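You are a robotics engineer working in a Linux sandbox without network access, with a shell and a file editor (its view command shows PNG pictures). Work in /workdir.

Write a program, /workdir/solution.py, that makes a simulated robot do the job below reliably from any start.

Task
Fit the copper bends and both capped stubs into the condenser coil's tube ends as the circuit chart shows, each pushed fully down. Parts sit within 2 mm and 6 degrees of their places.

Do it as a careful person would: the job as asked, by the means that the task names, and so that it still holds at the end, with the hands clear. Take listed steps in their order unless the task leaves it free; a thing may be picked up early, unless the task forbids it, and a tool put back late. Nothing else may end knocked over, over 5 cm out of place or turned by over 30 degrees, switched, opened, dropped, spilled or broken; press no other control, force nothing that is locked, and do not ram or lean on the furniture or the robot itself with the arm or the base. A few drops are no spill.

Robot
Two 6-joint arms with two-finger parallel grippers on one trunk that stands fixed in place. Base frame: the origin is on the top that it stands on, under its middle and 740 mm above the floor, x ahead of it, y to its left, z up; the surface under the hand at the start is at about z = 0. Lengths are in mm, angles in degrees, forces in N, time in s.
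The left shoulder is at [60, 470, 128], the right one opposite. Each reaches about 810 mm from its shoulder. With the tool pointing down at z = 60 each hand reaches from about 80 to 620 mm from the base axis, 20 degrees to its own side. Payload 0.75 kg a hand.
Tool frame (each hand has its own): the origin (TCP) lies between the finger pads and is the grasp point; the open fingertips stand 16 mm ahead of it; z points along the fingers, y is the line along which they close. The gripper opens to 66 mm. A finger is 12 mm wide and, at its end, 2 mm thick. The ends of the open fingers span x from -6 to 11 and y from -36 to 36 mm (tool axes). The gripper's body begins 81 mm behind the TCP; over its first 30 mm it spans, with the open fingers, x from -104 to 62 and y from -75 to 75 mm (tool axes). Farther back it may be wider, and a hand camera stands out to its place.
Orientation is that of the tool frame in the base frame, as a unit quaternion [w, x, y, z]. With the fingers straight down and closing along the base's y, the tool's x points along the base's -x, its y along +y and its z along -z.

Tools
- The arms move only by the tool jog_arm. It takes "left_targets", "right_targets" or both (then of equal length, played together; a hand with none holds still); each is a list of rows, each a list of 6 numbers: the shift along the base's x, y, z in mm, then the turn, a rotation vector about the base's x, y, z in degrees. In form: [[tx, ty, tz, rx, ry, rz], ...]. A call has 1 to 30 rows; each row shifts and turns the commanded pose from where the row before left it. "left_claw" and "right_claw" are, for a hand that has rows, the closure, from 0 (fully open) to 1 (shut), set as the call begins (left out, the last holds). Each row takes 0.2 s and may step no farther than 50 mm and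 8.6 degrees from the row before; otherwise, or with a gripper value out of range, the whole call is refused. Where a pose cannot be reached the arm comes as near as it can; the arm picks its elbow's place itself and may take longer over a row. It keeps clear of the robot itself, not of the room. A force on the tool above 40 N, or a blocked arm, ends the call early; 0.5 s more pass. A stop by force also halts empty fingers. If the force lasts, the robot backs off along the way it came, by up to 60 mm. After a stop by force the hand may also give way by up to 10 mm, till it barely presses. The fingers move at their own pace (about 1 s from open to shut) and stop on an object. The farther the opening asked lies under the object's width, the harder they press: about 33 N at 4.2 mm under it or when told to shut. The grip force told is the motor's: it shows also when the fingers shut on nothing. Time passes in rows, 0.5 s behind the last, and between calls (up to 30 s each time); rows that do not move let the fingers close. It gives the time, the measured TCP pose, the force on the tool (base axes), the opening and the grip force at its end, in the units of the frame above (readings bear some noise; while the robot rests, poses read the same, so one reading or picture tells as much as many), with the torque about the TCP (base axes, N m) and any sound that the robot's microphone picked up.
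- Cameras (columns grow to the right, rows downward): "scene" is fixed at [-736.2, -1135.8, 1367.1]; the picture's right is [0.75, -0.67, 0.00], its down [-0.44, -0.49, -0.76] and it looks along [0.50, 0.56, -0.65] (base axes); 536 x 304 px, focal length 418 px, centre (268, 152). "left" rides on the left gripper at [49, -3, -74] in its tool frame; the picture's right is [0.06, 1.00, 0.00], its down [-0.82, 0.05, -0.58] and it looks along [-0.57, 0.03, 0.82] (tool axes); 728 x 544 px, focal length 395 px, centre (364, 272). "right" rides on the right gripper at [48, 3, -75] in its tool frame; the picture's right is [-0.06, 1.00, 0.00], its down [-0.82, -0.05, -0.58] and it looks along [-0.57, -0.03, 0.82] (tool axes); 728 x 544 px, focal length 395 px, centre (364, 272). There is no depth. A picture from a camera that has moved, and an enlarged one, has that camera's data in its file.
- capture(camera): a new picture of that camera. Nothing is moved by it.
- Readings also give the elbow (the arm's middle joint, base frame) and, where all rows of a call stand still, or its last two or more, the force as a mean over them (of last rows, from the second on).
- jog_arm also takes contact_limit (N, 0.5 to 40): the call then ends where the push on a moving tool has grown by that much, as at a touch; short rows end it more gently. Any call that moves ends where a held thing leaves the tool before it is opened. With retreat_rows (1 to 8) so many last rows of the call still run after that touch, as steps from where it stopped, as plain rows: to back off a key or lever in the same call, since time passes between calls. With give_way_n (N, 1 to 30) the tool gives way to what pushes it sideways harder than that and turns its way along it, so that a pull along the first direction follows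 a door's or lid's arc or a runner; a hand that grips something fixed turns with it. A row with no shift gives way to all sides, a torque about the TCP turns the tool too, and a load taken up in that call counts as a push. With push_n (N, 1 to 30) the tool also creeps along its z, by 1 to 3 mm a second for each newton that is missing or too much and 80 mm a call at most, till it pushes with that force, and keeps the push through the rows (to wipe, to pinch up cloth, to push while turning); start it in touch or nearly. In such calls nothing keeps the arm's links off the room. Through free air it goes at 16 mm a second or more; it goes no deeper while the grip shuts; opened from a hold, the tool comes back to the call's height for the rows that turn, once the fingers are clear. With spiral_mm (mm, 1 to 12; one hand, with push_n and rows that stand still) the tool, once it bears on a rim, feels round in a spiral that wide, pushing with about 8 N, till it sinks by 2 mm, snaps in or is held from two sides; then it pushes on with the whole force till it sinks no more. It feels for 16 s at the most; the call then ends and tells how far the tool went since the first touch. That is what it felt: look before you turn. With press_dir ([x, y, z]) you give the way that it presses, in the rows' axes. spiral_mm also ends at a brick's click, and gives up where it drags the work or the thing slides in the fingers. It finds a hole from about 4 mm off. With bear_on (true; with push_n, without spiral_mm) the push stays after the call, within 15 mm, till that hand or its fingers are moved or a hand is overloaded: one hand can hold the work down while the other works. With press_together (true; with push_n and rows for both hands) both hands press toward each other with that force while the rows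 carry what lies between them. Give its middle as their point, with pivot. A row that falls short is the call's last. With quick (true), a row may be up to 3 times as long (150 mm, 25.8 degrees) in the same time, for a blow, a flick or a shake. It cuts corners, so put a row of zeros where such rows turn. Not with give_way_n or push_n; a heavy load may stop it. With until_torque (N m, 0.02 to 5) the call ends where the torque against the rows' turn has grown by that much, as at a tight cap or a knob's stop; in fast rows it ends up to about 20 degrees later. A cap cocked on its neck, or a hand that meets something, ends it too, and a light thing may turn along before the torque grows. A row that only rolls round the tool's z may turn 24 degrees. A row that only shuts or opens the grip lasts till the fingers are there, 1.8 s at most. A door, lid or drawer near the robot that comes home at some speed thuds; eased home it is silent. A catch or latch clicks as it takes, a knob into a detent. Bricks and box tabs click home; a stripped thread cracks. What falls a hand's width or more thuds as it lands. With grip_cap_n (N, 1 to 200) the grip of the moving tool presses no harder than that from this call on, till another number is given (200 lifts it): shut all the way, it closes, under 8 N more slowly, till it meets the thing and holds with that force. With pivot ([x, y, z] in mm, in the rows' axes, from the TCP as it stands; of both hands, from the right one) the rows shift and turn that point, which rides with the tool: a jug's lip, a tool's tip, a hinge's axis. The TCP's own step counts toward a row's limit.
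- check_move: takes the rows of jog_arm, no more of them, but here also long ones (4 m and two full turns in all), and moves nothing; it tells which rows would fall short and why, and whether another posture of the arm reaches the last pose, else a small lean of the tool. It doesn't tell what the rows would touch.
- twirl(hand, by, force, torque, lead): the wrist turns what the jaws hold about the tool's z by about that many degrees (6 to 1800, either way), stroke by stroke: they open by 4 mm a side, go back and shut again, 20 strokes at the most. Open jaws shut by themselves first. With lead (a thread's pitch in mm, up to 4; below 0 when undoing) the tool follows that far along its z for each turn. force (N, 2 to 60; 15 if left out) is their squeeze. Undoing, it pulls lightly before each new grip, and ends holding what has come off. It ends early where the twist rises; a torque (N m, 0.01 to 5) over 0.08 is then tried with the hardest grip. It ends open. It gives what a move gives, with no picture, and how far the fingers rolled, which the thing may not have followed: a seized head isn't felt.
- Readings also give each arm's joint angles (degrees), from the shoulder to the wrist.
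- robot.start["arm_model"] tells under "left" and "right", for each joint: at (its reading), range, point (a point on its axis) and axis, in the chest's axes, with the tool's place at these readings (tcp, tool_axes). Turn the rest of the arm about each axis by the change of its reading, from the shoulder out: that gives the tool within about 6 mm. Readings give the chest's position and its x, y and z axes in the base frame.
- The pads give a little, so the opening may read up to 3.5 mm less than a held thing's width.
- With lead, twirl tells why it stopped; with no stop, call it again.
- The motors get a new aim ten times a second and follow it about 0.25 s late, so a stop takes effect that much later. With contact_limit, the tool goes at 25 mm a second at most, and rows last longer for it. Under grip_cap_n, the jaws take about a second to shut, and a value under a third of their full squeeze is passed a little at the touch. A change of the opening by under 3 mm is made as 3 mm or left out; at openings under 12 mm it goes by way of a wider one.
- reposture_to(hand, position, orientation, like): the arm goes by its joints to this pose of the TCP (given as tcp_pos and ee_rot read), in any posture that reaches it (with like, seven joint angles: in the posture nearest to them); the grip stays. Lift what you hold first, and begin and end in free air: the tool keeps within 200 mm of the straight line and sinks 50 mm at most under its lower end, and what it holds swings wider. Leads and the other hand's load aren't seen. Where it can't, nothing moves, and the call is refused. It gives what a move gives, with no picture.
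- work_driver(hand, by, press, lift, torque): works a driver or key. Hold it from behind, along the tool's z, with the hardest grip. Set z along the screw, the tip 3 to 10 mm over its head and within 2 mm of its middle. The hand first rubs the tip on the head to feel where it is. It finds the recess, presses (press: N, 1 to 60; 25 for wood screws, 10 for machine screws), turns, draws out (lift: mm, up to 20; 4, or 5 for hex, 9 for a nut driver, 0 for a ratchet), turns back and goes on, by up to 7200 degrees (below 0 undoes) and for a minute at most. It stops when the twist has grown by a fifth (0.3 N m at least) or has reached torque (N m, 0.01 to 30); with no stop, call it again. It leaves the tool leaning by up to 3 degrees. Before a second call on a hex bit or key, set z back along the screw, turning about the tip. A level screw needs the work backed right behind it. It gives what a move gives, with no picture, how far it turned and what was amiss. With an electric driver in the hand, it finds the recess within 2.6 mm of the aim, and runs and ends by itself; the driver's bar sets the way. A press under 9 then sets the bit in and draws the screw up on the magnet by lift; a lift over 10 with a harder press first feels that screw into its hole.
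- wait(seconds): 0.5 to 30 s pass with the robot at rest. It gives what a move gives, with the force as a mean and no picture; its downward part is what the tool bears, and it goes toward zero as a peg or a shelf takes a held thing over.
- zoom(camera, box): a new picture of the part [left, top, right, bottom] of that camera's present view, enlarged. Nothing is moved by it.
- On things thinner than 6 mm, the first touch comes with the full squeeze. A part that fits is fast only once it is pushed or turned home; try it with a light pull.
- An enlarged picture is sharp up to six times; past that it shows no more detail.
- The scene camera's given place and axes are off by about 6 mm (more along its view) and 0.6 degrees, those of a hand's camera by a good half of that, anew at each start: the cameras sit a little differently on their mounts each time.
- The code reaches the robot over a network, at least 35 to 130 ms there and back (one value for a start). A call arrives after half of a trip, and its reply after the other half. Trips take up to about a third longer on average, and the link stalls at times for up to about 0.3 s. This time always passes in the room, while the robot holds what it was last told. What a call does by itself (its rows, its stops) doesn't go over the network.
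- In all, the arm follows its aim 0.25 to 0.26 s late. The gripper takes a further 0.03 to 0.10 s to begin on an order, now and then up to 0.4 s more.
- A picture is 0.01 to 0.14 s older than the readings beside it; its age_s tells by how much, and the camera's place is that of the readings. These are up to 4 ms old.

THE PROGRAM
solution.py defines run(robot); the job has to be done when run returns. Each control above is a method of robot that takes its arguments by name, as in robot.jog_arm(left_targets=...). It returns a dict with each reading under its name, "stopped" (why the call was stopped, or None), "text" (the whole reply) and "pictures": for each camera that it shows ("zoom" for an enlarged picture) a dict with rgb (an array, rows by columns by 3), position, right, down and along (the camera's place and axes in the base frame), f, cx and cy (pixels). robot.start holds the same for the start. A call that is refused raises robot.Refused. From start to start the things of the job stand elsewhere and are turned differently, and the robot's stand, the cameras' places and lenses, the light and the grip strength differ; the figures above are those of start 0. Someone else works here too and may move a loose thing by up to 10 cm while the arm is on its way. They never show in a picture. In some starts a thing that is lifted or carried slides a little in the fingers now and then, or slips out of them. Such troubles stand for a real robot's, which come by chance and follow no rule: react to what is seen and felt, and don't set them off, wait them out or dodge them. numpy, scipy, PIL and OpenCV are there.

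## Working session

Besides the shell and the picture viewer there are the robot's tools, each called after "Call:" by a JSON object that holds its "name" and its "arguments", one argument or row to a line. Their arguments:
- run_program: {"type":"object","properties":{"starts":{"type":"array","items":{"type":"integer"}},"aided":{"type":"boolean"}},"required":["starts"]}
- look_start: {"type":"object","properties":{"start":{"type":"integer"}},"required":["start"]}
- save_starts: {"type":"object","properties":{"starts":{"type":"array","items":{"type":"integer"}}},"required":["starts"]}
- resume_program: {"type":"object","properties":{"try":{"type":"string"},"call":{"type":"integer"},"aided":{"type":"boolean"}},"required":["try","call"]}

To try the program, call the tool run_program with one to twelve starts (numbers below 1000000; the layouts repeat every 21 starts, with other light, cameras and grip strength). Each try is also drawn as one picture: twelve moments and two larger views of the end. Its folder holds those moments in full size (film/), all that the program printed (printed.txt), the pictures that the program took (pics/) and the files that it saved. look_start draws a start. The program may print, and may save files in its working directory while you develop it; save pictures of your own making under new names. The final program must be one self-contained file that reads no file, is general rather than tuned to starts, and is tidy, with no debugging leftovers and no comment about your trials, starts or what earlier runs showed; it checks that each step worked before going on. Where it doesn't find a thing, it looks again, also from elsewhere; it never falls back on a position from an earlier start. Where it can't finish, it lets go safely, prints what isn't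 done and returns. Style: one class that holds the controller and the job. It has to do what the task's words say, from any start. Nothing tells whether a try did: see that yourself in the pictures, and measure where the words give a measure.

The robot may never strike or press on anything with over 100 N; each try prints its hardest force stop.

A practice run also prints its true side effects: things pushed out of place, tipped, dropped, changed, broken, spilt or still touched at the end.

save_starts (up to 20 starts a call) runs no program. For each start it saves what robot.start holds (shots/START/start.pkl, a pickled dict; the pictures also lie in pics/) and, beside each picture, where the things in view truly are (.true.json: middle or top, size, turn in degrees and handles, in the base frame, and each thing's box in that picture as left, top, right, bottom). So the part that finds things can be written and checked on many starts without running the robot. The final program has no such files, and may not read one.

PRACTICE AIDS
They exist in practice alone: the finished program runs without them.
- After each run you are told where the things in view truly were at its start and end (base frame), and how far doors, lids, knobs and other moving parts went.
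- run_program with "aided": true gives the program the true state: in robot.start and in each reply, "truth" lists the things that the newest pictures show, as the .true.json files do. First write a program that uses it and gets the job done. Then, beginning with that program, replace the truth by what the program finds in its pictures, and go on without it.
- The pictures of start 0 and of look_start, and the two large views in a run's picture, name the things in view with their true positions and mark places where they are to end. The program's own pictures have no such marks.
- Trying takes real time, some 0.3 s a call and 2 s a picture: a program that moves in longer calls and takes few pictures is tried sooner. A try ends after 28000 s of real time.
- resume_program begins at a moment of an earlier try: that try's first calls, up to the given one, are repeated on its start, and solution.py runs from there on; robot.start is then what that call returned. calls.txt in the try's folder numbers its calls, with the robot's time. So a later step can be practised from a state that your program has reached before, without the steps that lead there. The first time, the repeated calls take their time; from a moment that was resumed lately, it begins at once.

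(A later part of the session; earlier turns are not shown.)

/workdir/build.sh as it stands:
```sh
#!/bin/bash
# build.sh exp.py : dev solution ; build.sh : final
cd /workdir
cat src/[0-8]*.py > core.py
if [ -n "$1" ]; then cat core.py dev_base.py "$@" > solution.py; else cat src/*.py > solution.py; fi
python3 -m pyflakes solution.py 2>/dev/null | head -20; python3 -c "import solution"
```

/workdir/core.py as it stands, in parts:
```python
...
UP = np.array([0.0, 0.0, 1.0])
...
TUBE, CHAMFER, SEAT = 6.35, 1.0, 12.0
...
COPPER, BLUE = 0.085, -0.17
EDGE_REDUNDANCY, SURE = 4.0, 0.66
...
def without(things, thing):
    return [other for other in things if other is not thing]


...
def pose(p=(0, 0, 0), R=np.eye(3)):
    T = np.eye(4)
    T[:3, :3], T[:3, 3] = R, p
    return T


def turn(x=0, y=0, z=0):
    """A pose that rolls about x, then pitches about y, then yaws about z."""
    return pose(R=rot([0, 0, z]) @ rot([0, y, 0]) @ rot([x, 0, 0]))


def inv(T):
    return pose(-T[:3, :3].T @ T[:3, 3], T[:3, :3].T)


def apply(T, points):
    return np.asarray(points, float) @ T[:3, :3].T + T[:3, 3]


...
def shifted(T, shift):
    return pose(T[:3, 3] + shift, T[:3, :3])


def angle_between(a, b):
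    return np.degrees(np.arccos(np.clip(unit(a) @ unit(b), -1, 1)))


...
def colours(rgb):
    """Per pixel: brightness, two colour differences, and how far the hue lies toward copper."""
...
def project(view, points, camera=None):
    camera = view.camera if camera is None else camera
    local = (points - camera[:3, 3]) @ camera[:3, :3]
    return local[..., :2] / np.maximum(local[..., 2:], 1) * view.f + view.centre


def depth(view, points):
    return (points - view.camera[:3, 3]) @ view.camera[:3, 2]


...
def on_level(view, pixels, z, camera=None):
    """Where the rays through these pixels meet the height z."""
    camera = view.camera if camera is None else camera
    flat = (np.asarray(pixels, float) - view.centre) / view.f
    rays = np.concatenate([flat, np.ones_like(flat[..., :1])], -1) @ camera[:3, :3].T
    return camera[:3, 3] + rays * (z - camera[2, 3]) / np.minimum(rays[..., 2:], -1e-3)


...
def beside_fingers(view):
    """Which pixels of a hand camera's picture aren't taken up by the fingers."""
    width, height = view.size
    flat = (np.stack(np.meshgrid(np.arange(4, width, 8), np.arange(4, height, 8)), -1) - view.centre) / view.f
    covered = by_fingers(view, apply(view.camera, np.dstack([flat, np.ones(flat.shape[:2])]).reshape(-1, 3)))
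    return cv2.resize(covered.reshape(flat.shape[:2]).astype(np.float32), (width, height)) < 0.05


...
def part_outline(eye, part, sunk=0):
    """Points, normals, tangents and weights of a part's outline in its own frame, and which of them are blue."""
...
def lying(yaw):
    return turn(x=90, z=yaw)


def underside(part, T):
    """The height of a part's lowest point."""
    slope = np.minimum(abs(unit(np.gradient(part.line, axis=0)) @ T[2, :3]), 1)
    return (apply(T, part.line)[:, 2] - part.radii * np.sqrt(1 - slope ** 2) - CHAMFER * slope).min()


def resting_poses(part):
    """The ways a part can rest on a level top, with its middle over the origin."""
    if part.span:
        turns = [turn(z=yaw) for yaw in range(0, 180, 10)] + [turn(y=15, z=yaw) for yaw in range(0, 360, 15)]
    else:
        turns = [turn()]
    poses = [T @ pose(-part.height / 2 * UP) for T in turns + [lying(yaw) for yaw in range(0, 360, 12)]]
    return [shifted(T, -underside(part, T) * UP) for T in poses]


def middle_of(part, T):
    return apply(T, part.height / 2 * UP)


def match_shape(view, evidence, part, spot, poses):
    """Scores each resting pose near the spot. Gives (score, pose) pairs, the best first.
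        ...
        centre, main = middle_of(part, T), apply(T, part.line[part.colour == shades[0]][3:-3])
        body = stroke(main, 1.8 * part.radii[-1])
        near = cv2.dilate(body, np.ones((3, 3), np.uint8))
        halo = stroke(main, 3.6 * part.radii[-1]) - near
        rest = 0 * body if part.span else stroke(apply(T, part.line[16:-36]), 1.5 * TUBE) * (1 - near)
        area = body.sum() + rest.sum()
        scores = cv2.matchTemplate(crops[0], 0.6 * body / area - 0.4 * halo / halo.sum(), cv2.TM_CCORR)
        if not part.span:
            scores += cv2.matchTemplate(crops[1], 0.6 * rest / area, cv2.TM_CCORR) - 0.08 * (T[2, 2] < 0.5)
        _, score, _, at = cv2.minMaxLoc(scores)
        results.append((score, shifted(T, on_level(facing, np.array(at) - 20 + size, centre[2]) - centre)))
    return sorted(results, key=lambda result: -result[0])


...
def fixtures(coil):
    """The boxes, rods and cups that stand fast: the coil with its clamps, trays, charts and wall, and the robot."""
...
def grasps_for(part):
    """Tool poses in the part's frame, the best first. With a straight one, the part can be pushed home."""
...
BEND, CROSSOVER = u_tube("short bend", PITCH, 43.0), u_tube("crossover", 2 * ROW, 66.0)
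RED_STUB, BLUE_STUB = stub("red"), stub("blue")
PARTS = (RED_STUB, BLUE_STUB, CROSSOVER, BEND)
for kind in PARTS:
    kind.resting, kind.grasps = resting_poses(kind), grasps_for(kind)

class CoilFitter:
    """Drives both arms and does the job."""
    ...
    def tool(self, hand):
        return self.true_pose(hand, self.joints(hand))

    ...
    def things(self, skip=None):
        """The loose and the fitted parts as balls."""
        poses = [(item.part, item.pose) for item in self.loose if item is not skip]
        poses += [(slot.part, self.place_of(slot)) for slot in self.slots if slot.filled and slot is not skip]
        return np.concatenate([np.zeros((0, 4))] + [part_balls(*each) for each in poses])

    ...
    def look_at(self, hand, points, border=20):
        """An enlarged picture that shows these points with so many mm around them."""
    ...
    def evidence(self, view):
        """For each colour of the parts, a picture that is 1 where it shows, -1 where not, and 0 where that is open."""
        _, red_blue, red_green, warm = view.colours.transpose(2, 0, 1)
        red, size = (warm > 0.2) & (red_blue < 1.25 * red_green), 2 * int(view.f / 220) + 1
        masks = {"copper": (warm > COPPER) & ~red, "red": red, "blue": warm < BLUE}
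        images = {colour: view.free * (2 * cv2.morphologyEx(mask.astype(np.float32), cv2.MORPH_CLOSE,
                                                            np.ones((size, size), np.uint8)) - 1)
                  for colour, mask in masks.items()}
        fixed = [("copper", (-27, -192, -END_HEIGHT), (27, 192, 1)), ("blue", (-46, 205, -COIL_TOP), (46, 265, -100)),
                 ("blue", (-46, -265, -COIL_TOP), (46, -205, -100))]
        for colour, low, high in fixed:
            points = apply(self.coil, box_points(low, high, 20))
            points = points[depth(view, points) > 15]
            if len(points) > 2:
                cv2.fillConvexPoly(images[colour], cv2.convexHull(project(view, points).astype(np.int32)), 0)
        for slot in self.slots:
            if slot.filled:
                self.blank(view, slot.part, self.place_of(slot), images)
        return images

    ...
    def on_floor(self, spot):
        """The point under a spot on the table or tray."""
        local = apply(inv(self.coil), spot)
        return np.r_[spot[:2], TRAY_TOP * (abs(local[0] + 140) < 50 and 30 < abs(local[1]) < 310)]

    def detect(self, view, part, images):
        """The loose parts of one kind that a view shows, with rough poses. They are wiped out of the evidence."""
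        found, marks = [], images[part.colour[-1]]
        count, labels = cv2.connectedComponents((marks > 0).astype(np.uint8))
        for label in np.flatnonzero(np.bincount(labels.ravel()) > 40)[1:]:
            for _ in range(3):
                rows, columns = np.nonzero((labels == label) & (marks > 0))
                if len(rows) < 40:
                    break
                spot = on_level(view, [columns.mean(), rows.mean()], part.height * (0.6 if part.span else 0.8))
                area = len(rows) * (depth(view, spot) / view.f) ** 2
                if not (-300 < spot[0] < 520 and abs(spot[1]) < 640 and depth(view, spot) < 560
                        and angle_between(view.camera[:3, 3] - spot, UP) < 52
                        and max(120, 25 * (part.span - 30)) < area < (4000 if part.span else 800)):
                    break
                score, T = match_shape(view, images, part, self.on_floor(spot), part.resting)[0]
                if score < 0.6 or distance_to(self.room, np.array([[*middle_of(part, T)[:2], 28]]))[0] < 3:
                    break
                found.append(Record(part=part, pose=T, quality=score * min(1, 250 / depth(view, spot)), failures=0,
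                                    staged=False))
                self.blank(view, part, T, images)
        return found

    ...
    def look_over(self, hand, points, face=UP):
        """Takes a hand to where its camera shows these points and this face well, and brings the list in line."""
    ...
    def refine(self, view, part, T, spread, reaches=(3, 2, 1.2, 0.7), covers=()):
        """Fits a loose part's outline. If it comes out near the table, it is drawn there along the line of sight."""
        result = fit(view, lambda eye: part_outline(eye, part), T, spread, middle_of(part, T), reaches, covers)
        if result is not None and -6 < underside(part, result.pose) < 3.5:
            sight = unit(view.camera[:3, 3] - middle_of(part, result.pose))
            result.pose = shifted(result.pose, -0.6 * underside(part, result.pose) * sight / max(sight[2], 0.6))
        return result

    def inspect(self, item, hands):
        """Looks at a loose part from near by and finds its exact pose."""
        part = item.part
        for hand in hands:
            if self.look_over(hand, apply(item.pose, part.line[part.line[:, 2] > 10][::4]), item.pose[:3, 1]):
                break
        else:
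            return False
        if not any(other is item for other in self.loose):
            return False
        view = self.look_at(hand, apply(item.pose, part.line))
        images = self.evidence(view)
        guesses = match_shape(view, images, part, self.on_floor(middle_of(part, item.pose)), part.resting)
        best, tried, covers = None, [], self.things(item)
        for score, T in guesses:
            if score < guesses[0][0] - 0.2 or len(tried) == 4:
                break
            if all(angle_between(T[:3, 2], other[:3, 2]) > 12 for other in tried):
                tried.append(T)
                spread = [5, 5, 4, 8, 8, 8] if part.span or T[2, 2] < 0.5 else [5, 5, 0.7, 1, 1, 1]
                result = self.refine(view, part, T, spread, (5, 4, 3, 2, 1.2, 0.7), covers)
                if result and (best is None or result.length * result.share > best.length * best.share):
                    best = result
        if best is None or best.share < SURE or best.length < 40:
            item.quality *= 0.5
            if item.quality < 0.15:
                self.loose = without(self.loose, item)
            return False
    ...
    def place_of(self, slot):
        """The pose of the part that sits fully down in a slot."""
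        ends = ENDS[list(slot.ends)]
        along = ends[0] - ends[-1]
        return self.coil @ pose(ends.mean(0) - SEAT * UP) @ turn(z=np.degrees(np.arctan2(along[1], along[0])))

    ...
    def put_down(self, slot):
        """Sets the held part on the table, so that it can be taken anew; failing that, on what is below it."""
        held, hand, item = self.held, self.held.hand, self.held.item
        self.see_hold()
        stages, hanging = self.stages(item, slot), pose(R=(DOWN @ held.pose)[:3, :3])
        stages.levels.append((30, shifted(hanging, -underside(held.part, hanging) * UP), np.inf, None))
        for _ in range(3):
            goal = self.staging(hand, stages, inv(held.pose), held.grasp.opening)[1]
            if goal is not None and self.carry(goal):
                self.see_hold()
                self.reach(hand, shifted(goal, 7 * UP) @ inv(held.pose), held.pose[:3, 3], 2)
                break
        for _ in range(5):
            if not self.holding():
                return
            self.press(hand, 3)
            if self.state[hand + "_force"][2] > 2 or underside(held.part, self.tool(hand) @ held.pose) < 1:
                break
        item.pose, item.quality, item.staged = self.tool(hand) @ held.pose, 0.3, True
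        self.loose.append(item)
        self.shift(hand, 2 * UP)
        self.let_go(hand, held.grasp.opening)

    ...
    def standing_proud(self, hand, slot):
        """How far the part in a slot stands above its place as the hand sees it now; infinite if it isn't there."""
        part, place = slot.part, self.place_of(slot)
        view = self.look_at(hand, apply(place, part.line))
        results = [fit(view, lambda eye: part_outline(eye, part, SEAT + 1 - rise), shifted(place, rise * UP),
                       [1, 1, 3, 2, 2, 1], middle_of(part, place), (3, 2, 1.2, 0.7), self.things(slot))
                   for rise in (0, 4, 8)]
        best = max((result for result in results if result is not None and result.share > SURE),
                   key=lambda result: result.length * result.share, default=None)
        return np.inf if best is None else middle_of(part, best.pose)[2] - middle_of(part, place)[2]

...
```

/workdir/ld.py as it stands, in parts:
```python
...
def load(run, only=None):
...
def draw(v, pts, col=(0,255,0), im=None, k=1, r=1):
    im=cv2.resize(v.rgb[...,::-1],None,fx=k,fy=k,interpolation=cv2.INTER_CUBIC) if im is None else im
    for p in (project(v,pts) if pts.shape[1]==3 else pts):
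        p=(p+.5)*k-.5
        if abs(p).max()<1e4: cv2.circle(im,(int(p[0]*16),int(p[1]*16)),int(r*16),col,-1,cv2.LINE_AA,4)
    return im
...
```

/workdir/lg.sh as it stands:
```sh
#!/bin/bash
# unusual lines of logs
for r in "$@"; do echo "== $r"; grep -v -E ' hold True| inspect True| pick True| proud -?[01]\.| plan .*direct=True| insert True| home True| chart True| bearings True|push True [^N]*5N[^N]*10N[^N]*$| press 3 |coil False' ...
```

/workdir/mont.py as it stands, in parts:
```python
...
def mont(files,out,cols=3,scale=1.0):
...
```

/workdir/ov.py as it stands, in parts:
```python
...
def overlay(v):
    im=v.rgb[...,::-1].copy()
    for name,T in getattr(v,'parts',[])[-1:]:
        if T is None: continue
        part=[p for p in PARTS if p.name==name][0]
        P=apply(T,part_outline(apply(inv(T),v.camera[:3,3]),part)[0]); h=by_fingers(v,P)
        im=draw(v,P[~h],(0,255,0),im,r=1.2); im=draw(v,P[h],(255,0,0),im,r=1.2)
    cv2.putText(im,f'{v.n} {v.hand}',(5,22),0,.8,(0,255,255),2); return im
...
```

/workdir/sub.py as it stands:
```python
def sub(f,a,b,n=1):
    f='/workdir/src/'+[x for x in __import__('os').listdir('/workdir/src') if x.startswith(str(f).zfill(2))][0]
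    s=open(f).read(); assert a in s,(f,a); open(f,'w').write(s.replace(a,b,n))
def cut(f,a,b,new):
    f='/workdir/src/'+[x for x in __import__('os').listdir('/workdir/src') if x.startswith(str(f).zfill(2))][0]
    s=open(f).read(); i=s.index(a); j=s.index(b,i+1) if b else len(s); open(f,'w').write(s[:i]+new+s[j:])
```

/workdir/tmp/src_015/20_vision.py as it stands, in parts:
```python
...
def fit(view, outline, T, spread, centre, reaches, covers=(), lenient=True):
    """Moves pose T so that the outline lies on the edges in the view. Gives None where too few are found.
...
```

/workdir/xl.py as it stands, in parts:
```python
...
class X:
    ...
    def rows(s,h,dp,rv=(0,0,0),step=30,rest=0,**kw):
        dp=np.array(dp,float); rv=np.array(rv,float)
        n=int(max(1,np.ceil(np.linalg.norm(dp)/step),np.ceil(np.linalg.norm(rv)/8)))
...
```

```bash
cd /workdir && for r in 017_start2 017_start5 017_start6 017_start9; do W=190 ./lg.sh $r | grep -v "  now" | awk '{k=$3" "$4" "$5; if(k!=last || c<1) print; c=(k==last)?c+1:0; last=k}' | head -60; done
```

```text
== 017_start2
37 78s survey missing 0
51 98s INJECT cross[164.2, -252.9, 83.8]y-90t1
54 102s insert False (14, 6)
54 102s DROPPED at [165.9, -250.5, 52.3]
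58 106s after drop missing 0
62 109s plan (14, 6) 25.3 right g4.5 w13 direct=False 3s
82 144s put_down cross[245.2, -327.5, 13.1]y0t91
86 148s plan (14, 6) 10.5 right g4.0 w13 direct=False 5s
106 193s put_down cross[241.1, -328.6, 34.5]y-150t1
149 257s  ADDED short[211.7, 202.0, 21.5]y70t0 0.67 TRUE[216.0, 201.0, 22.0]y-116t0
160 270s INJECT blue [106.6, 263.4, 82.9]y-0t1
163 275s insert False (0,)
163 275s DROPPED at [105.1, 263.8, 50.7]
167 279s  ADDED blue [163.0, 244.0, 42.0]y0t0 0.75 TRUE[142.0, 252.0, 23.0]y-85t101
167 279s after drop missing 0
170 284s  ADDED blue [138.9, 249.8, 17.8]y72t90 0.64 TRUE[142.0, 252.0, 23.0]y-85t101
170 284s  ADDED short[211.3, 280.0, 21.5]y160t0 0.75 TRUE[216.0, 280.0, 22.0]y158t0
171 284s plan (0,) 25.6 left g4.5 w16 direct=False 2s
189 314s put_down blue [23.4, 194.6, 7.5]y30t90
192 317s  REMOVED blue [138.9, 249.8, 17.8]y72t90 
213 356s  push True [-0.5, 1.4, 15.5] 5N[-0.2, -0.2, 4.3]F5 6N[0.4, 0.6, 0.5]F10 10N[0.4, 0.6, 0.4]F12
241 402s INJECT red s[122.1, -250.7, 81.0]y0t1
244 406s insert False (19,)
244 406s DROPPED at [122.0, -249.9, 49.9]
248 411s after drop missing 1
251 421s  ADDED red s[188.5, -144.8, 17.8]y-12t90 0.53 TRUE[199.0, -145.0, 8.0]y-15t90
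251 421s  ADDED short[-39.8, -109.9, 21.5]y0t0 0.69 TRUE[-36.0, -111.0, 22.0]y-6t0
251 421s survey missing 0
255 427s plan (19,) 33.5 right g5.3 w13 direct=False 2s
275 459s put_down red s[23.1, -175.9, 6.6]y30t90
316 530s END []
== 017_start5
55 123s survey missing 0
67 143s INJECT cross[163.0, -209.8, 84.2]y90t0
70 148s insert False (14, 6)
70 148s DROPPED at [162.5, -210.0, 51.0]
74 152s  ADDED short[159.5, -232.9, 31.5]y0t0 0.74 
74 152s  ADDED short[126.3, -258.6, 31.5]y90t0 0.61 TRUE[144.0, -260.0, 16.0]y-98t90
74 152s after drop missing 1
91 192s  REMOVED red s[119.6, -211.5, 42.0]y0t0 TRUE[109.0, -206.0, 42.0]y-86t17
91 192s  ADDED cross[152.3, -254.6, 6.4]y-108t90 0.64 TRUE[144.0, -260.0, 16.0]y-98t90
95 203s  ADDED red s[109.8, -205.0, 42.0]y0t0 0.75 TRUE[109.0, -206.0, 42.0]y-86t17
95 203s survey missing 0
99 207s plan (14, 6) 25.7 right g4.7 w13 direct=False 3s
117 239s put_down cross[186.2, -319.6, 12.0]y-0t91
120 243s  REMOVED short[159.5, -232.9, 31.5]y0t0 
120 243s  REMOVED short[126.3, -258.6, 31.5]y90t0 
120 243s  REMOVED cross[186.2, -319.6, 12.0]y-0t91 TRUE[184.0, -321.0, 6.0]y-1t91
120 243s inspect False cross[186.2, -319.6, 12.0]y-0t91 v120 n0 [] best[] TRUE[184.0, -321.0, 6.0]y-1t91
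123 252s  ADDED red s[105.9, -223.3, 17.8]y-36t90 0.48 TRUE[109.0, -206.0, 42.0]y-86t17
131 268s  REMOVED red s[105.9, -223.3, 17.8]y-36t90 TRUE[109.0, -206.0, 42.0]y-86t17
134 273s  ADDED short[243.6, 190.9, 6.4]y144t90 0.5 
138 286s  REMOVED short[243.6, 190.9, 6.4]y144t90 
141 293s  ADDED red s[119.5, -230.0, 17.8]y12t90 0.51 
149 317s  REMOVED red s[119.5, -230.0, 17.8]y12t90 
149 317s  ADDED cross[188.2, -321.2, 6.4]y0t90 0.55 TRUE[184.0, -321.0, 6.0]y-1t91
149 317s survey missing 0
153 321s plan (14, 6) 11.4 right g4.0 w13 direct=False 4s
171 357s put_down cross[184.1, -325.2, 33.7]y30t0
194 394s  push False [-2.1, -1.2, 11.7] 5N[-1.5, 0.2, 11.6]F10 6N[-0.8, 1.2, 11.7]F0
205 409s  push True [-1.8, -0.7, 16.7] 5N[-1.5, -0.0, 12.8]F11 6N[-0.4, 0.2, -0.2]F8 10N[0.1, 0.6, -0.3]F14
235 464s INJECT blue [121.9, 317.1, 84.1]y0t0
238 468s insert False (0,)
238 468s DROPPED at [121.9, 317.1, 52.0]
242 473s after drop missing 1
245 482s  ADDED red s[119.2, -229.2, 17.8]y12t90 0.48 
252 501s  REMOVED red s[119.2, -229.2, 17.8]y12t90 
259 516s  ADDED blue [133.1, 369.9, 32.0]y0t0 0.6 TRUE[154.0, 353.0, 27.0]y-109t15 TRUE[120.0, 365.0, 14.0]y150t102
259 516s survey missing 0
263 520s plan (0,) inf None 0s
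267 525s inspect False blue [125.5, 366.3, 14.8]y147t102 v267 n1 [(34, 0.34)] best[(34, 0.34)] TRUE[120.0, 365.0, 14.0]y150t102
271 527s inspect False blue [125.5, 366.3, 14.8]y147t102 v271 n1 [(31, 0.3)] best[(31, 0.3)] TRUE[120.0, 365.0, 14.0]y150t102
279 534s plan (0,) inf None 0s
283 537s plan (0,) inf None 0s
316 572s inspect False red s[106.7, -200.8, 42.0]y0t0 v316 n4 [(61, 0.35)] best[(61, 0.35)] TRUE[109.0, -206.0, 42.0]y-86t17
320 575s inspect False red s[107.7, -199.5, 42.0]y0t0 v320 n4 [(66, 0.38)] best[(66, 0.38)] TRUE[109.0, -206.0, 42.0]y-86t17
372 617s  ADDED blue [133.4, 385.5, 32.0]y0t0 0.72 
373 617s plan (0,) inf None 0s
377 626s plan (0,) inf None 0s
381 631s inspect False blue [125.2, 367.8, 11.0]y148t100 v381 n1 [(10, 0.21)] best[(10, 0.21)] TRUE[120.0, 365.0, 14.0]y150t102
385 634s plan (0,) inf None 0s
389 637s plan (0,) inf None 0s
430 678s inspect False red s[107.7, -199.6, 42.0]y0t0 v430 n4 [(63, 0.36)] best[(63, 0.36)] TRUE[109.0, -206.0, 42.0]y-86t17
434 681s inspect False red s[107.6, -199.5, 42.0]y0t0 v434 n4 [(63, 0.38)] best[(63, 0.38)] TRUE[109.0, -206.0, 42.0]y-86t17
487 724s plan (0,) inf None 0s
491 727s plan (0,) inf None 0s
499 733s inspect False blue [126.3, 364.1, 12.7]y148t98 v499 n4 [(21, 0.96)] best[(21, 0.96)] TRUE[120.0, 365.0, 14.0]y150t102
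503 736s inspect False blue [126.3, 364.1, 12.7]y148t98 v503 n4 [(37, 0.98)] best[(37, 0.98)] TRUE[120.0, 365.0, 14.0]y150t102
511 741s plan (0,) inf None 0s
515 744s inspect False blue [121.0, 366.2, 8.3]y141t90 v515 n4 [(33, 0.99)] best[(33, 0.99)] TRUE[120.0, 365.0, 14.0]y150t102
519 747s inspect False blue [118.5, 364.4, 8.8]y141t91 v519 n4 [None] best[(15, 0.98)] TRUE[120.0, 365.0, 14.0]y150t102
== 017_start6
41 91s survey missing 0
57 121s INJECT cross[167.1, -211.7, 83.4]y91t1
60 126s insert False (14, 6)
60 126s DROPPED at [166.8, -210.8, 50.7]
64 130s after drop missing 0
115 220s INJECT blue [111.6, 308.6, 82.2]y0t0
118 224s insert False (0,)
118 224s DROPPED at [111.5, 308.7, 50.0]
122 230s after drop missing 1
125 237s  ADDED short[176.0, 54.0, 6.4]y96t90 0.51 TRUE[174.0, 54.0, 6.0]y-90t91
128 242s  ADDED blue [166.9, 259.3, 17.8]y120t90 0.6 TRUE[163.0, 259.0, 18.0]y-65t90
128 242s survey missing 0
131 246s  ADDED blue [194.0, 268.6, 42.0]y0t0 0.68 
132 246s plan (0,) 26.8 left g4.7 w13 direct=False 2s
148 277s put_down blue [28.2, 289.5, 12.7]y-90t90
151 280s  ADDED blue [-3.2, 288.2, 32.0]y0t0 0.75 
158 294s  REACH FAILED left [3.3, 288.5, 14.1] [-3.6, 1.2, 1.6, 0.6, -0.5, -0.6]
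202 364s INJECT red s[113.2, -212.1, 81.3]y0t1
205 369s insert False (19,)
205 369s DROPPED at [112.0, -212.3, 49.3]
209 375s  ADDED red s[141.7, -189.0, 17.8]y84t90 0.61 TRUE[137.0, -190.0, 18.0]y80t90
209 375s after drop missing 0
213 378s plan (19,) 15.5 right g5.1 w16 direct=False 2s
219 STOP stopped in row 4 (right hand): the force on the tool passed its limit at 47 N (the readings are from after the stop); the commanded pose is now the me
219 397s  REACH FAILED right [151.6, -190.2, 26.1] [5.9, -1.5, 10.2, 0.5, 0.2, -0.4]
221 400s pick False red s[140.5, -188.4, 16.7]y81t91 v217 n1 [(131, 1.0)] best[(131, 1.0)] w 25.9 False
225 404s plan (19,) 17.2 right g5.1 w16 direct=False 1s
244 437s put_down red s[31.6, -190.9, 33.6]y90t1
287 512s END []
== 017_start9
38 86s survey missing 0
53 115s INJECT cross[173.2, -248.9, 80.4]y91t1
56 119s insert False (14, 6)
56 119s DROPPED at [174.1, -248.3, 48.0]
60 123s after drop missing 1
63 129s survey missing 0
67 134s plan (14, 6) 11.5 right g4.7 w13 direct=False 3s
86 173s put_down cross[32.1, -175.2, 34.3]y60t1
138 254s INJECT blue [111.8, 260.7, 83.4]y-0t1
141 258s insert False (0,)
141 258s DROPPED at [111.7, 260.6, 51.4]
145 262s  ADDED blue [101.1, 220.2, 17.8]y36t90 0.63 TRUE[102.0, 223.0, 18.0]y-144t90
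145 262s after drop missing 0
149 265s plan (0,) 14.9 left g6.5 w13 direct=False 2s
167 299s put_down blue [26.5, 239.2, 36.3]y90t1
222 391s INJECT red s[106.4, -259.3, 83.2]y-0t1
225 396s insert False (19,)
225 396s DROPPED at [104.4, -259.3, 51.7]
229 401s after drop missing 1
235 417s  ADDED red s[52.1, -280.2, 32.0]y0t0 0.67 TRUE[47.0, -277.0, 8.0]y-72t90
235 417s survey missing 0
239 422s plan (19,) 25.8 right g5.3 w13 direct=False 2s
258 456s put_down red s[31.0, -174.9, 9.6]y60t90
261 459s  ADDED red s[59.1, -188.7, 32.0]y0t0 0.76 
268 475s  REACH FAILED right [54.2, -183.8, 14.2] [3.8, -3.0, 1.5, 0.2, 0.6, -0.0]
299 526s END []
```

```bash
cd /workdir && cat > t33.py <<'E'
"""detection regression: every plain view of the runs, detections against truth"""
from ld import *
import sys,time,core
sys.modules['solution']=core
names={'short':BEND,'tall ':CROSSOVER,'blue ':BLUE_STUB,'red i':RED_STUB}
tot={}
for run in sys.argv[1:]:
    vs,m=load(run,[]); me=CoilFitter.__new__(CoilFitter); vars(me).update(vars(m)); me.room=fixtures(me.coil)
    for s in me.slots: s.part=[p for p in PARTS if p.name==s.part.name][0]; s.filled=False
    for v in vs:
        if hasattr(v,'scene') or v.f>450 or v.n<33 or v.width<60: continue
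        v.rgb=cv2.imread(v.file)[...,::-1].copy(); v.colours=colours(v.rgb); v.free=beside_fingers(v)
        tr=[(names[t['name'][:5]],np.array(t['centre']),t['tilt']) for t in v.state['truth'] if t['name'][:5] in names]
        for s in me.slots: s.filled=any(p is s.part and np.linalg.norm(c-middle_of(p,me.place_of(s)))<12 for p,c,_ in tr)
        im=me.evidence(v)
        for part in PARTS:
            for it in me.detect(v,part,im):
                c=middle_of(part,it.pose); near=[(np.linalg.norm((c-x)[:2]),t) for p,x,t in tr if p is part]; d,t=min(near,default=(99,0))
                kind='ghost' if d>20 else 'wrongpose' if (t>45)!=(it.pose[2,2]<.5) else 'ok'+('L' if t>45 else '')
                tot[part.name[:5],kind]=tot.get((part.name[:5],kind),0)+1
        del v.rgb,v.colours,v.free
print(sorted(tot.items()))
E
time (python3 t33.py 017_start2 017_start5 017_start9 > tmp/a.txt & python3 t33.py 015_start42 015_start50 017_start6 > tmp/b.txt; wait); cat tmp/a.txt tmp/b.txt
```

```text
[(('blue ', 'ghost'), 2), (('blue ', 'ok'), 14), (('blue ', 'okL'), 19), (('blue ', 'wrongpose'), 21), (('cross', 'ok'), 11), (('cross', 'okL'), 8), (('red s', 'ghost'), 3), (('red s', 'ok'), 50), (('red s', 'okL'), 1), (('red s', 'wrongpose'), 11), (('short', 'ghost'), 5), (('short', 'ok'), 298)]
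[(('blue ', 'ghost'), 3), (('blue ', 'ok'), 13), (('blue ', 'okL'), 1), (('cross', 'ok'), 15), (('red s', 'ok'), 20), (('red s', 'okL'), 2), (('red s', 'wrongpose'), 1), (('short', 'ok'), 103), (('short', 'okL'), 18)]
real	1m26.298s
user	2m0.522s
sys	0m3.757s
```

```bash
cd /workdir && cat > tmp/p4.py <<'E'
from sub import *
cut(25,'def resting_poses(part):','def middle_of','''def resting_poses(part):
    """The ways a part can stand or lean, and the ways it can lie, with its middle over the origin."""
    upright = [turn(z=yaw) for yaw in range(0, 180 if part.span else 1, 10)]
    leaning = [turn(y=15, z=yaw) for yaw in range(0, 360, 15 if part.span else 45)]
    groups = [[T @ pose(-part.height / 2 * UP) for T in turns]
              for turns in (upright + leaning, map(lying, range(0, 360, 12)))]
    return [[shifted(T, -underside(part, T) * UP) for T in poses] for poses in groups]


''')
sub(25,"- 0.08 * (T[2, 2] < 0.5)","- 0.06 * (T[2, 2] < 0.99)")
sub(30,"kind.resting, kind.grasps = resting_poses(kind), grasps_for(kind)","(kind.standing, kind.lying), kind.grasps = resting_poses(kind), grasps_for(kind)")
cut(50,"                spot = on_level(view, [columns.mean(), rows.mean()], part.height","                if score < 0.6","""                spot, low_spot = (on_level(view, [columns.mean(), rows.mean()], z)
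                                  for z in (part.height * (0.6 if part.span else 0.8), 2 * TUBE))
                area = len(rows) * (depth(view, spot) / view.f) ** 2
                if not (-300 < spot[0] < 520 and abs(spot[1]) < 640 and depth(view, spot) < 560
                        and angle_between(view.camera[:3, 3] - spot, UP) < 52
                        and max(120, 25 * (part.span - 30)) < area < (4000 if part.span else 800)):
                    break
                score, T = max(match_shape(view, images, part, self.on_floor(spot), part.standing)[0],
                               match_shape(view, images, part, self.on_floor(low_spot), part.lying)[0],
                               key=lambda result: result[0])
""")
sub(50,"self.on_floor(middle_of(part, item.pose)), part.resting)","self.on_floor(middle_of(part, item.pose)), part.standing + part.lying)")
sub(50,"if part.span or T[2, 2] < 0.5 else","if part.span or T[2, 2] < 0.99 else")
sub(70,"""        item.pose, item.quality, item.staged = self.tool(hand) @ held.pose, 0.3, True
""","""        T = self.tool(hand) @ held.pose
        item.pose, item.quality, item.staged = shifted(T, -min(underside(held.part, T), 6) * UP), 0.3, True
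""")
E
PYTHONPATH=. python3 tmp/p4.py; ./build.sh; time (python3 t33.py 017_start2 017_start5 017_start9 > tmp/a.txt & python3 t33.py 015_start42 015_start50 017_start6 > tmp/b.txt; wait); cat tmp/a.txt tmp/b.txt
```

```text
[(('blue ', 'ghost'), 1), (('blue ', 'ok'), 14), (('blue ', 'okL'), 24), (('blue ', 'wrongpose'), 24), (('cross', 'ok'), 11), (('cross', 'okL'), 9), (('red s', 'ghost'), 2), (('red s', 'ok'), 56), (('red s', 'okL'), 3), (('red s', 'wrongpose'), 10), (('short', 'ghost'), 4), (('short', 'ok'), 296), (('short', 'wrongpose'), 2)]
[(('blue ', 'ghost'), 6), (('blue ', 'ok'), 13), (('blue ', 'wrongpose'), 1), (('cross', 'ok'), 15), (('red s', 'ghost'), 2), (('red s', 'ok'), 19), (('red s', 'okL'), 1), (('red s', 'wrongpose'), 1), (('short', 'ghost'), 2), (('short', 'ok'), 101), (('short', 'okL'), 18), (('short', 'wrongpose'), 1)]
real	1m29.261s
user	2m5.387s
sys	0m3.464s
```

```bash
cd /workdir && python3 - <<'E'
s=open('t33.py').read()
s=s.replace("                tot[part","""                if kind in ('ghost','wrongpose') and os.environ.get('PIC') and (not pics or pics[-1][0]!=(run,part.name,tuple((c//15).tolist()))):
                    P=apply(it.pose,part_outline(apply(inv(it.pose),v.camera[:3,3]),part)[0]); I=cv2.copyMakeBorder(draw(v,P,r=.8),100,100,100,100,0); x,y=project(v,c).astype(int)+100
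                    I=cv2.resize(I[max(0,y-90):y+90,max(0,x-90):x+90],(300,300)); cv2.putText(I,f'{run[-3:]} {v.n} {part.name[:4]} {it.quality:.2f}',(3,16),0,.6,(0,255,255),2); pics.append(((run,part.name,tuple((c//15).tolist())),I))
                tot[part""").replace("tot={}","tot={}; pics=[]")+"if pics: mont([p[1] for p in pics[:20]],'tmp/o.png',5,1)\n"
open('t33.py','w').write(s)
E
PIC=1 python3 t33.py 015_start42 015_start50 017_start6 017_start2 017_start9 017_start5
```

```text
[(('blue ', 'ghost'), 7), (('blue ', 'ok'), 27), (('blue ', 'okL'), 24), (('blue ', 'wrongpose'), 25), (('cross', 'ok'), 26), (('cross', 'okL'), 9), (('red s', 'ghost'), 4), (('red s', 'ok'), 75), (('red s', 'okL'), 4), (('red s', 'wrongpose'), 11), (('short', 'ghost'), 6), (('short', 'ok'), 397), (('short', 'okL'), 18), (('short', 'wrongpose'), 3)]
```

View /workdir/tmp/o.png

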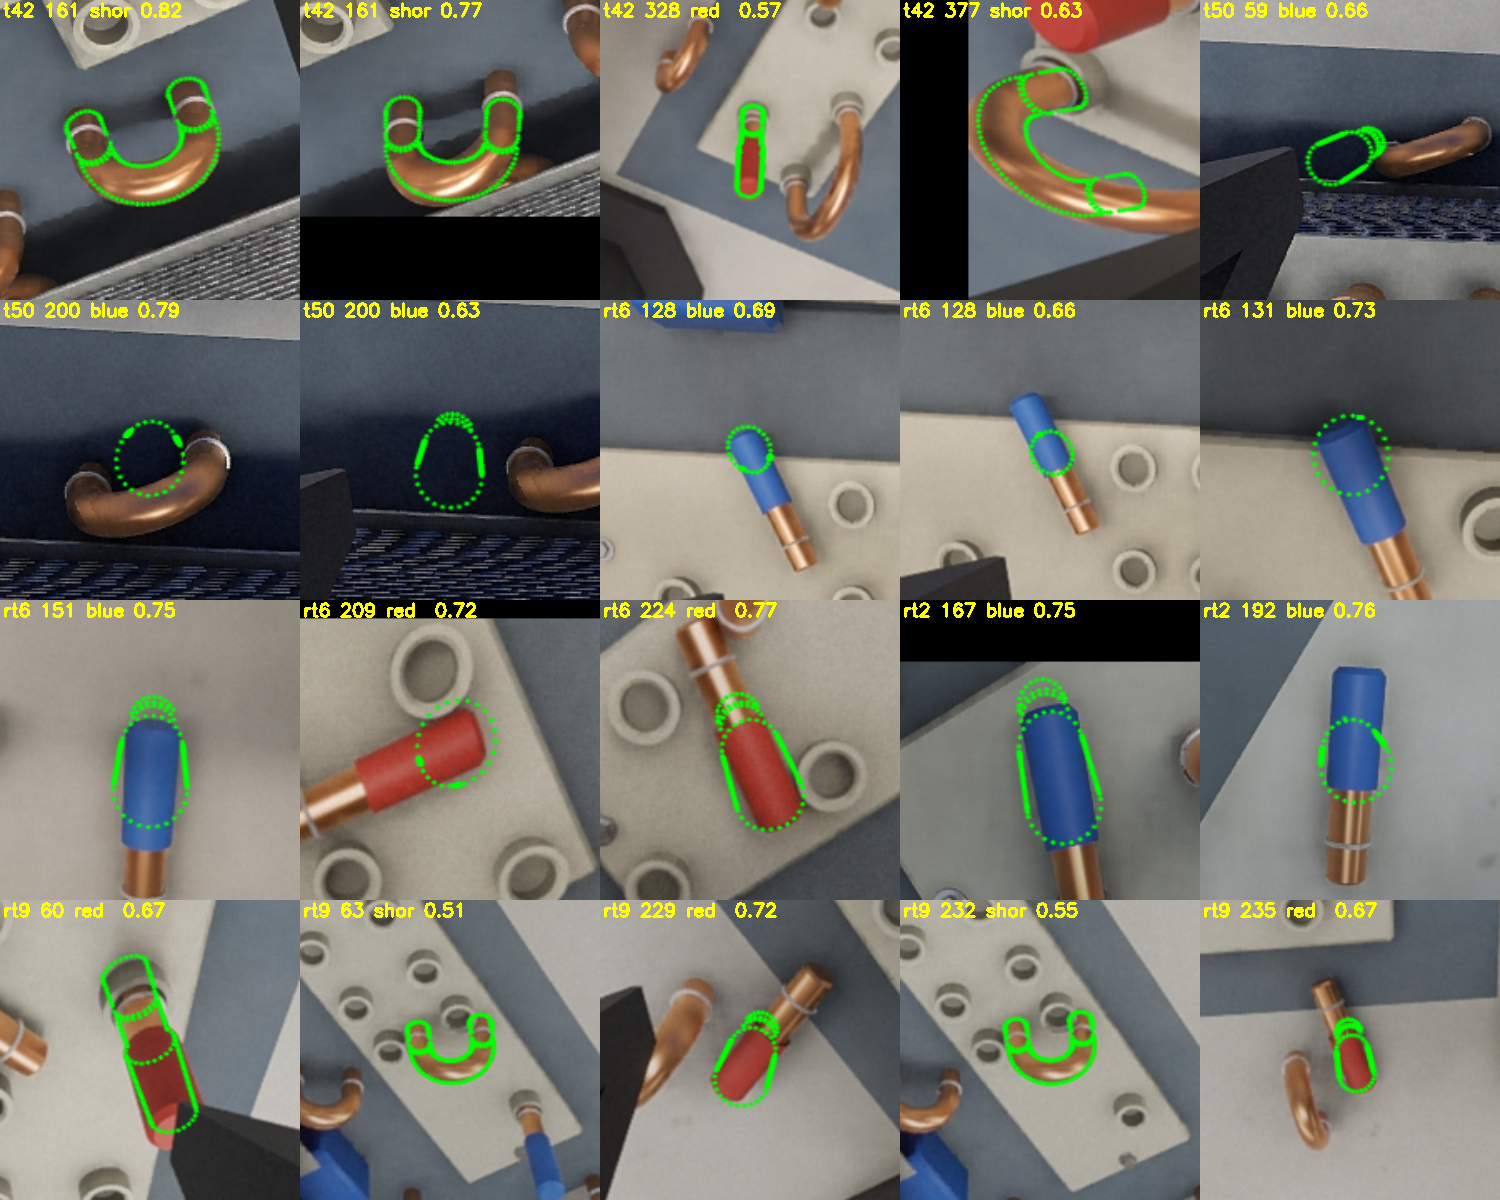

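```bash
cd /workdir && cat > tmp/p5.py <<'E'
from sub import *
cut(25,'def resting_poses(part):','def middle_of','''def resting_poses(part):
    """The ways a part can stand, lean or lie, with its middle over the origin."""
    turns = [turn(z=yaw) for yaw in range(0, 180 if part.span else 1, 10)]
    turns += [turn(y=15, z=yaw) for yaw in range(0, 360, 15 if part.span else 45)]
    poses = [T @ pose(-part.height / 2 * UP) for T in turns + [lying(yaw) for yaw in range(0, 360, 12)]]
    return [shifted(T, -underside(part, T) * UP) for T in poses]


''')
sub(25,"""            scores += cv2.matchTemplate(crops[1], 0.6 * rest / area, cv2.TM_CCORR) - 0.06 * (T[2, 2] < 0.99)
""","""            end_on, fallen = 1 - np.linalg.norm(np.cross(T[:3, 2], z)), T[2, 2] < 0.99
            scores += cv2.matchTemplate(crops[1], 0.6 * rest / area, cv2.TM_CCORR) - 0.15 * end_on - 0.06 * fallen
""")
sub(30,"(kind.standing, kind.lying), kind.grasps","kind.resting, kind.grasps")
cut(50,"                spot, low_spot = (on_level(","                area = len","""                spot = on_level(view, [columns.mean(), rows.mean()], 0.6 * part.height)
""")
cut(50,"                score, T = max(match_shape(","                if score < 0.6","""                score, T = match_shape(view, images, part, self.on_floor(spot), part.resting)[0]
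""")
sub(50,"part.standing + part.lying)","part.resting)")
sub(50,'''"blue": warm < BLUE}''','''"blue": (warm < BLUE) & (red_blue < -38)}''')
sub(50,"(4000 if part.span else 800)","(4000 if part.span else 900)")
E
PYTHONPATH=. python3 tmp/p5.py; ./build.sh; PIC=1 python3 t33.py 015_start42 015_start50 017_start6 017_start2 017_start9 017_start5
```

```text
[(('blue ', 'ghost'), 1), (('blue ', 'ok'), 27), (('blue ', 'okL'), 22), (('blue ', 'wrongpose'), 21), (('cross', 'ok'), 26), (('cross', 'okL'), 8), (('red s', 'ghost'), 1), (('red s', 'ok'), 69), (('red s', 'okL'), 5), (('red s', 'wrongpose'), 14), (('short', 'ghost'), 4), (('short', 'ok'), 401), (('short', 'okL'), 18)]
```

View /workdir/tmp/o.png

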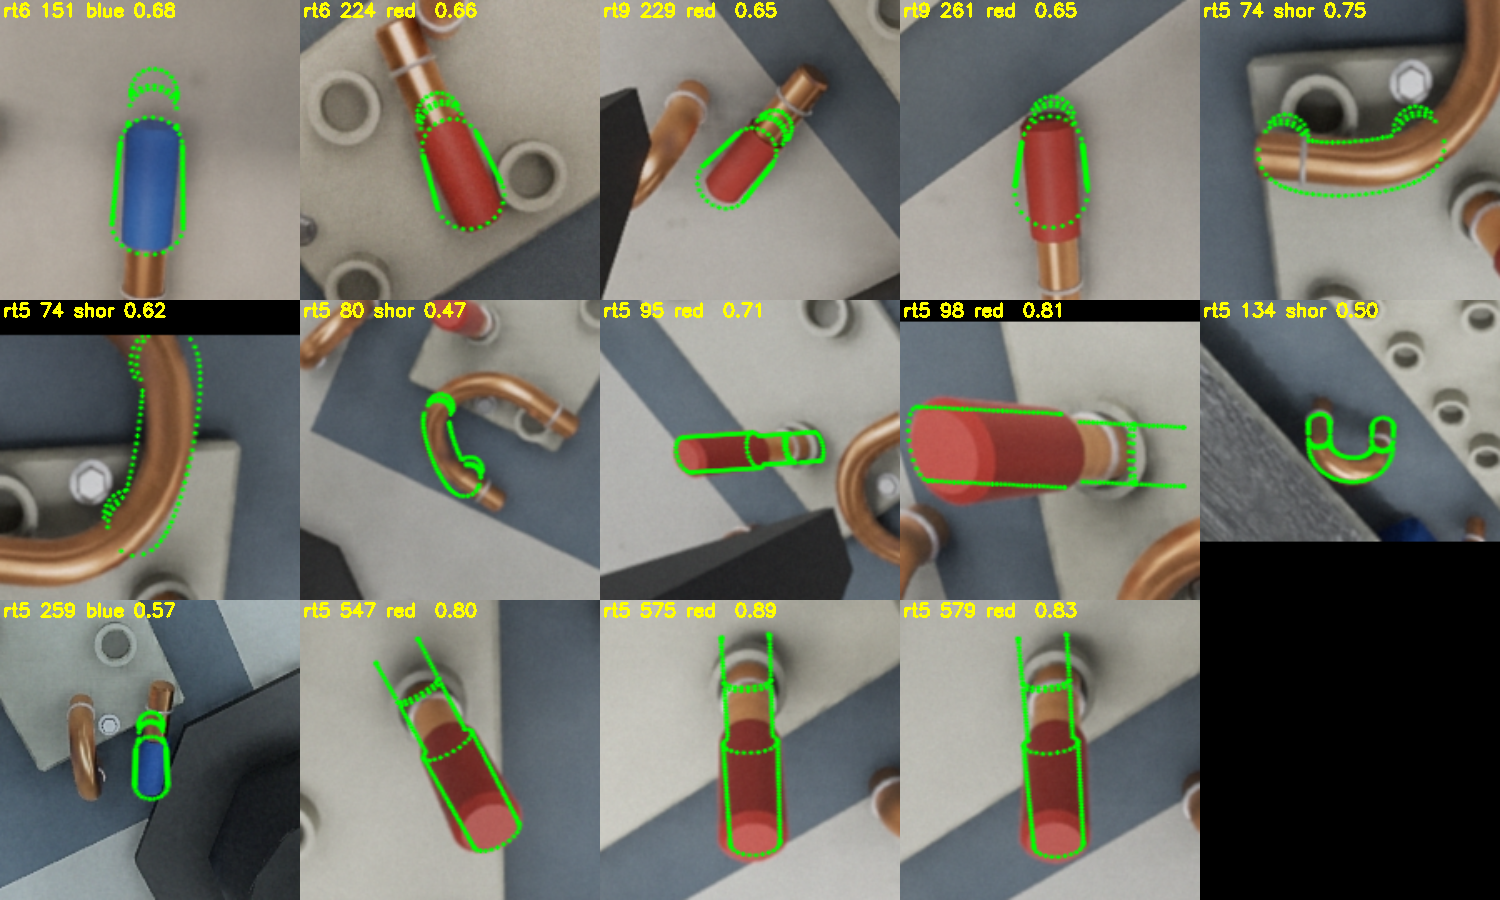

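```bash
cd /workdir && cat > tmp/p6.py <<'E'
from sub import *
cut(50,"    def inspect(self, item, hands):",None,'''    def locate(self, view, item):
        """Tries the likeliest ways a loose part may rest on an enlarged view of it. Gives the best fit, or None."""
        part, covers, tried, results = item.part, self.things(item), [], []
        guesses = match_shape(view, self.evidence(view), part, self.on_floor(middle_of(part, item.pose)), part.resting)
        for score, T in guesses:
            alike = [other for other in tried if abs(other[2, 2] - T[2, 2]) < 0.5]
            if (score > guesses[0][0] - 0.2 and len(alike) < 4
                    and all(angle_between(T[:3, 2], other[:3, 2]) > 12 for other in alike)):
                tried.append(T)
                spread = [5, 5, 4, 8, 8, 8] if part.span or T[2, 2] < 0.99 else [5, 5, 0.7, 1, 1, 1]
                results.append(self.refine(view, part, T, spread, (5, 4, 3, 2, 1.2, 0.7), covers))
        return best_of(results)

    def inspect(self, item, hands):
        """Looks at a loose part from near by and finds its exact pose."""
        part = item.part
        points = apply(item.pose, part.line[part.line[:, 2] > 10][::4])
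        hand = next((hand for hand in hands if self.look_over(hand, points, item.pose[:3, 1])), None)
        if hand is None or not any(other is item for other in self.loose):
            return False
        best = self.locate(self.look_at(hand, apply(item.pose, part.line)), item)
        if best is None or best.length < 40:
            item.quality *= 0.5
            if item.quality < 0.15:
                self.loose = without(self.loose, item)
            return False
        item.pose, item.quality = best.pose, 1 + best.share
        return True
''')
s=open('/workdir/src/20_vision.py').read().rstrip('\n')
open('/workdir/src/20_vision.py','w').write(s+'''


def best_of(results):
    """The one of several sure fits that explains the most outline, or None."""
    sure = [result for result in results if result is not None and result.share > SURE]
    return max(sure, key=lambda result: result.length * result.share, default=None)


''')
cut(70,"        results = [fit(view, lambda eye: part_outline(eye, part, SEAT","        return np.inf if best is None","""        best = best_of(fit(view, lambda eye: part_outline(eye, part, SEAT + 1 - rise), shifted(place, rise * UP),
                           [1, 1, 3, 2, 2, 1], middle_of(part, place), (3, 2, 1.2, 0.7), self.things(slot))
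                       for rise in (0, 4, 8))
""")
E
PYTHONPATH=. python3 tmp/p6.py; ./build.sh; cat > t34.py <<'E'
"""locate regression on the inspection views"""
from ld import *
import sys,time,core,re
sys.modules['solution']=core
names={'short':BEND,'tall ':CROSSOVER,'blue ':BLUE_STUB,'red i':RED_STUB}
def show(part,T): return f"{part.name[:5]}{middle_of(part,T).round().astype(int).tolist()}t{angle_between(T[:3,2],UP):.0f}"
pics=[]; good=0
for run in sys.argv[1:]:
    vs,m=load(run,[]); me=CoilFitter.__new__(CoilFitter); vars(me).update(vars(m)); me.room=fixtures(me.coil); me.loose=[]
    for s in me.slots: s.part=[p for p in PARTS if p.name==s.part.name][0]; s.filled=False
    ns={int(l.split()[0]):l for l in open(f'runs/{run}/log.txt') if ' inspect ' in l}; seen={}
    for v in vs:
        if v.n not in ns or v.f<450 or not hasattr(v,'parts'): continue
        name,T=v.parts[0]; part=[p for p in PARTS if p.name==name][0]
        if os.environ.get('STUB') and part.span: continue
        tr=[(np.array(t['centre']),t['tilt']) for t in v.state['truth'] if names.get(t['name'][:5]) is part]
        if not tr: continue
        c,tilt=min(tr,key=lambda x:np.linalg.norm(x[0]-middle_of(part,T))); key=tuple((c//5).tolist()); seen[key]=seen.get(key,0)+1
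        if seen[key]>4: continue
        v.rgb=cv2.imread(v.file)[...,::-1].copy(); v.colours=colours(v.rgb); v.free=beside_fingers(v)
        it=Record(part=part,pose=T); me.loose=[]
        r=me.locate(v,it)
        ok=r and np.linalg.norm((middle_of(part,r.pose)-c)[:2])<8 and abs(middle_of(part,r.pose)[2]-c[2])<2.5 and abs(angle_between(r.pose[:3,2],UP)-tilt)<3
        good+=bool(ok)
        if not ok:
            print(run,v.n,r and (show(part,r.pose),int(r.length),round(r.share,2)),c,tilt,ns[v.n].split()[3])
            v.parts=[(name,r and r.pose)]; import ov; pics.append(ov.overlay(v))
        del v.rgb,v.colours,v.free
print('good',good)
if pics: mont(pics[:12],'tmp/o.png',4,.5)
E
STUB=1 python3 t34.py 016_start2 016_start5 016_start6 017_start2 017_start5 017_start6 017_start9 015_start42 015_start50 015_start31 015_start33 015_start37 015_start41 014_start25 014_start39
```

```text
016_start2 347 None [140. 148.  27.] 89 False
016_start6 475 ('blue [212, 258, 4]t79', 109, np.float64(0.8)) [210. 259.   8.] 90 True
016_start6 483 ('blue [212, 258, 4]t80', 110, np.float64(0.83)) [210. 259.   8.] 90 True
016_start6 487 ('blue [212, 258, 5]t77', 108, np.float64(0.81)) [210. 259.   8.] 90 TrueTraceback (most recent call last):
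  File "/workdir/t34.py", line 20, in <module>
    v.rgb=cv2.imread(v.file)[...,::-1].copy(); v.colours=colours(v.rgb); v.free=beside_fingers(v)
                                                                                ~~~~~~~~~~~~~~^^^
  File "/workdir/core.py", line 245, in beside_fingers
    width, height = view.size
                    ^^^^^^^^^
AttributeError: 'types.SimpleNamespace' object has no attribute 'size'
```

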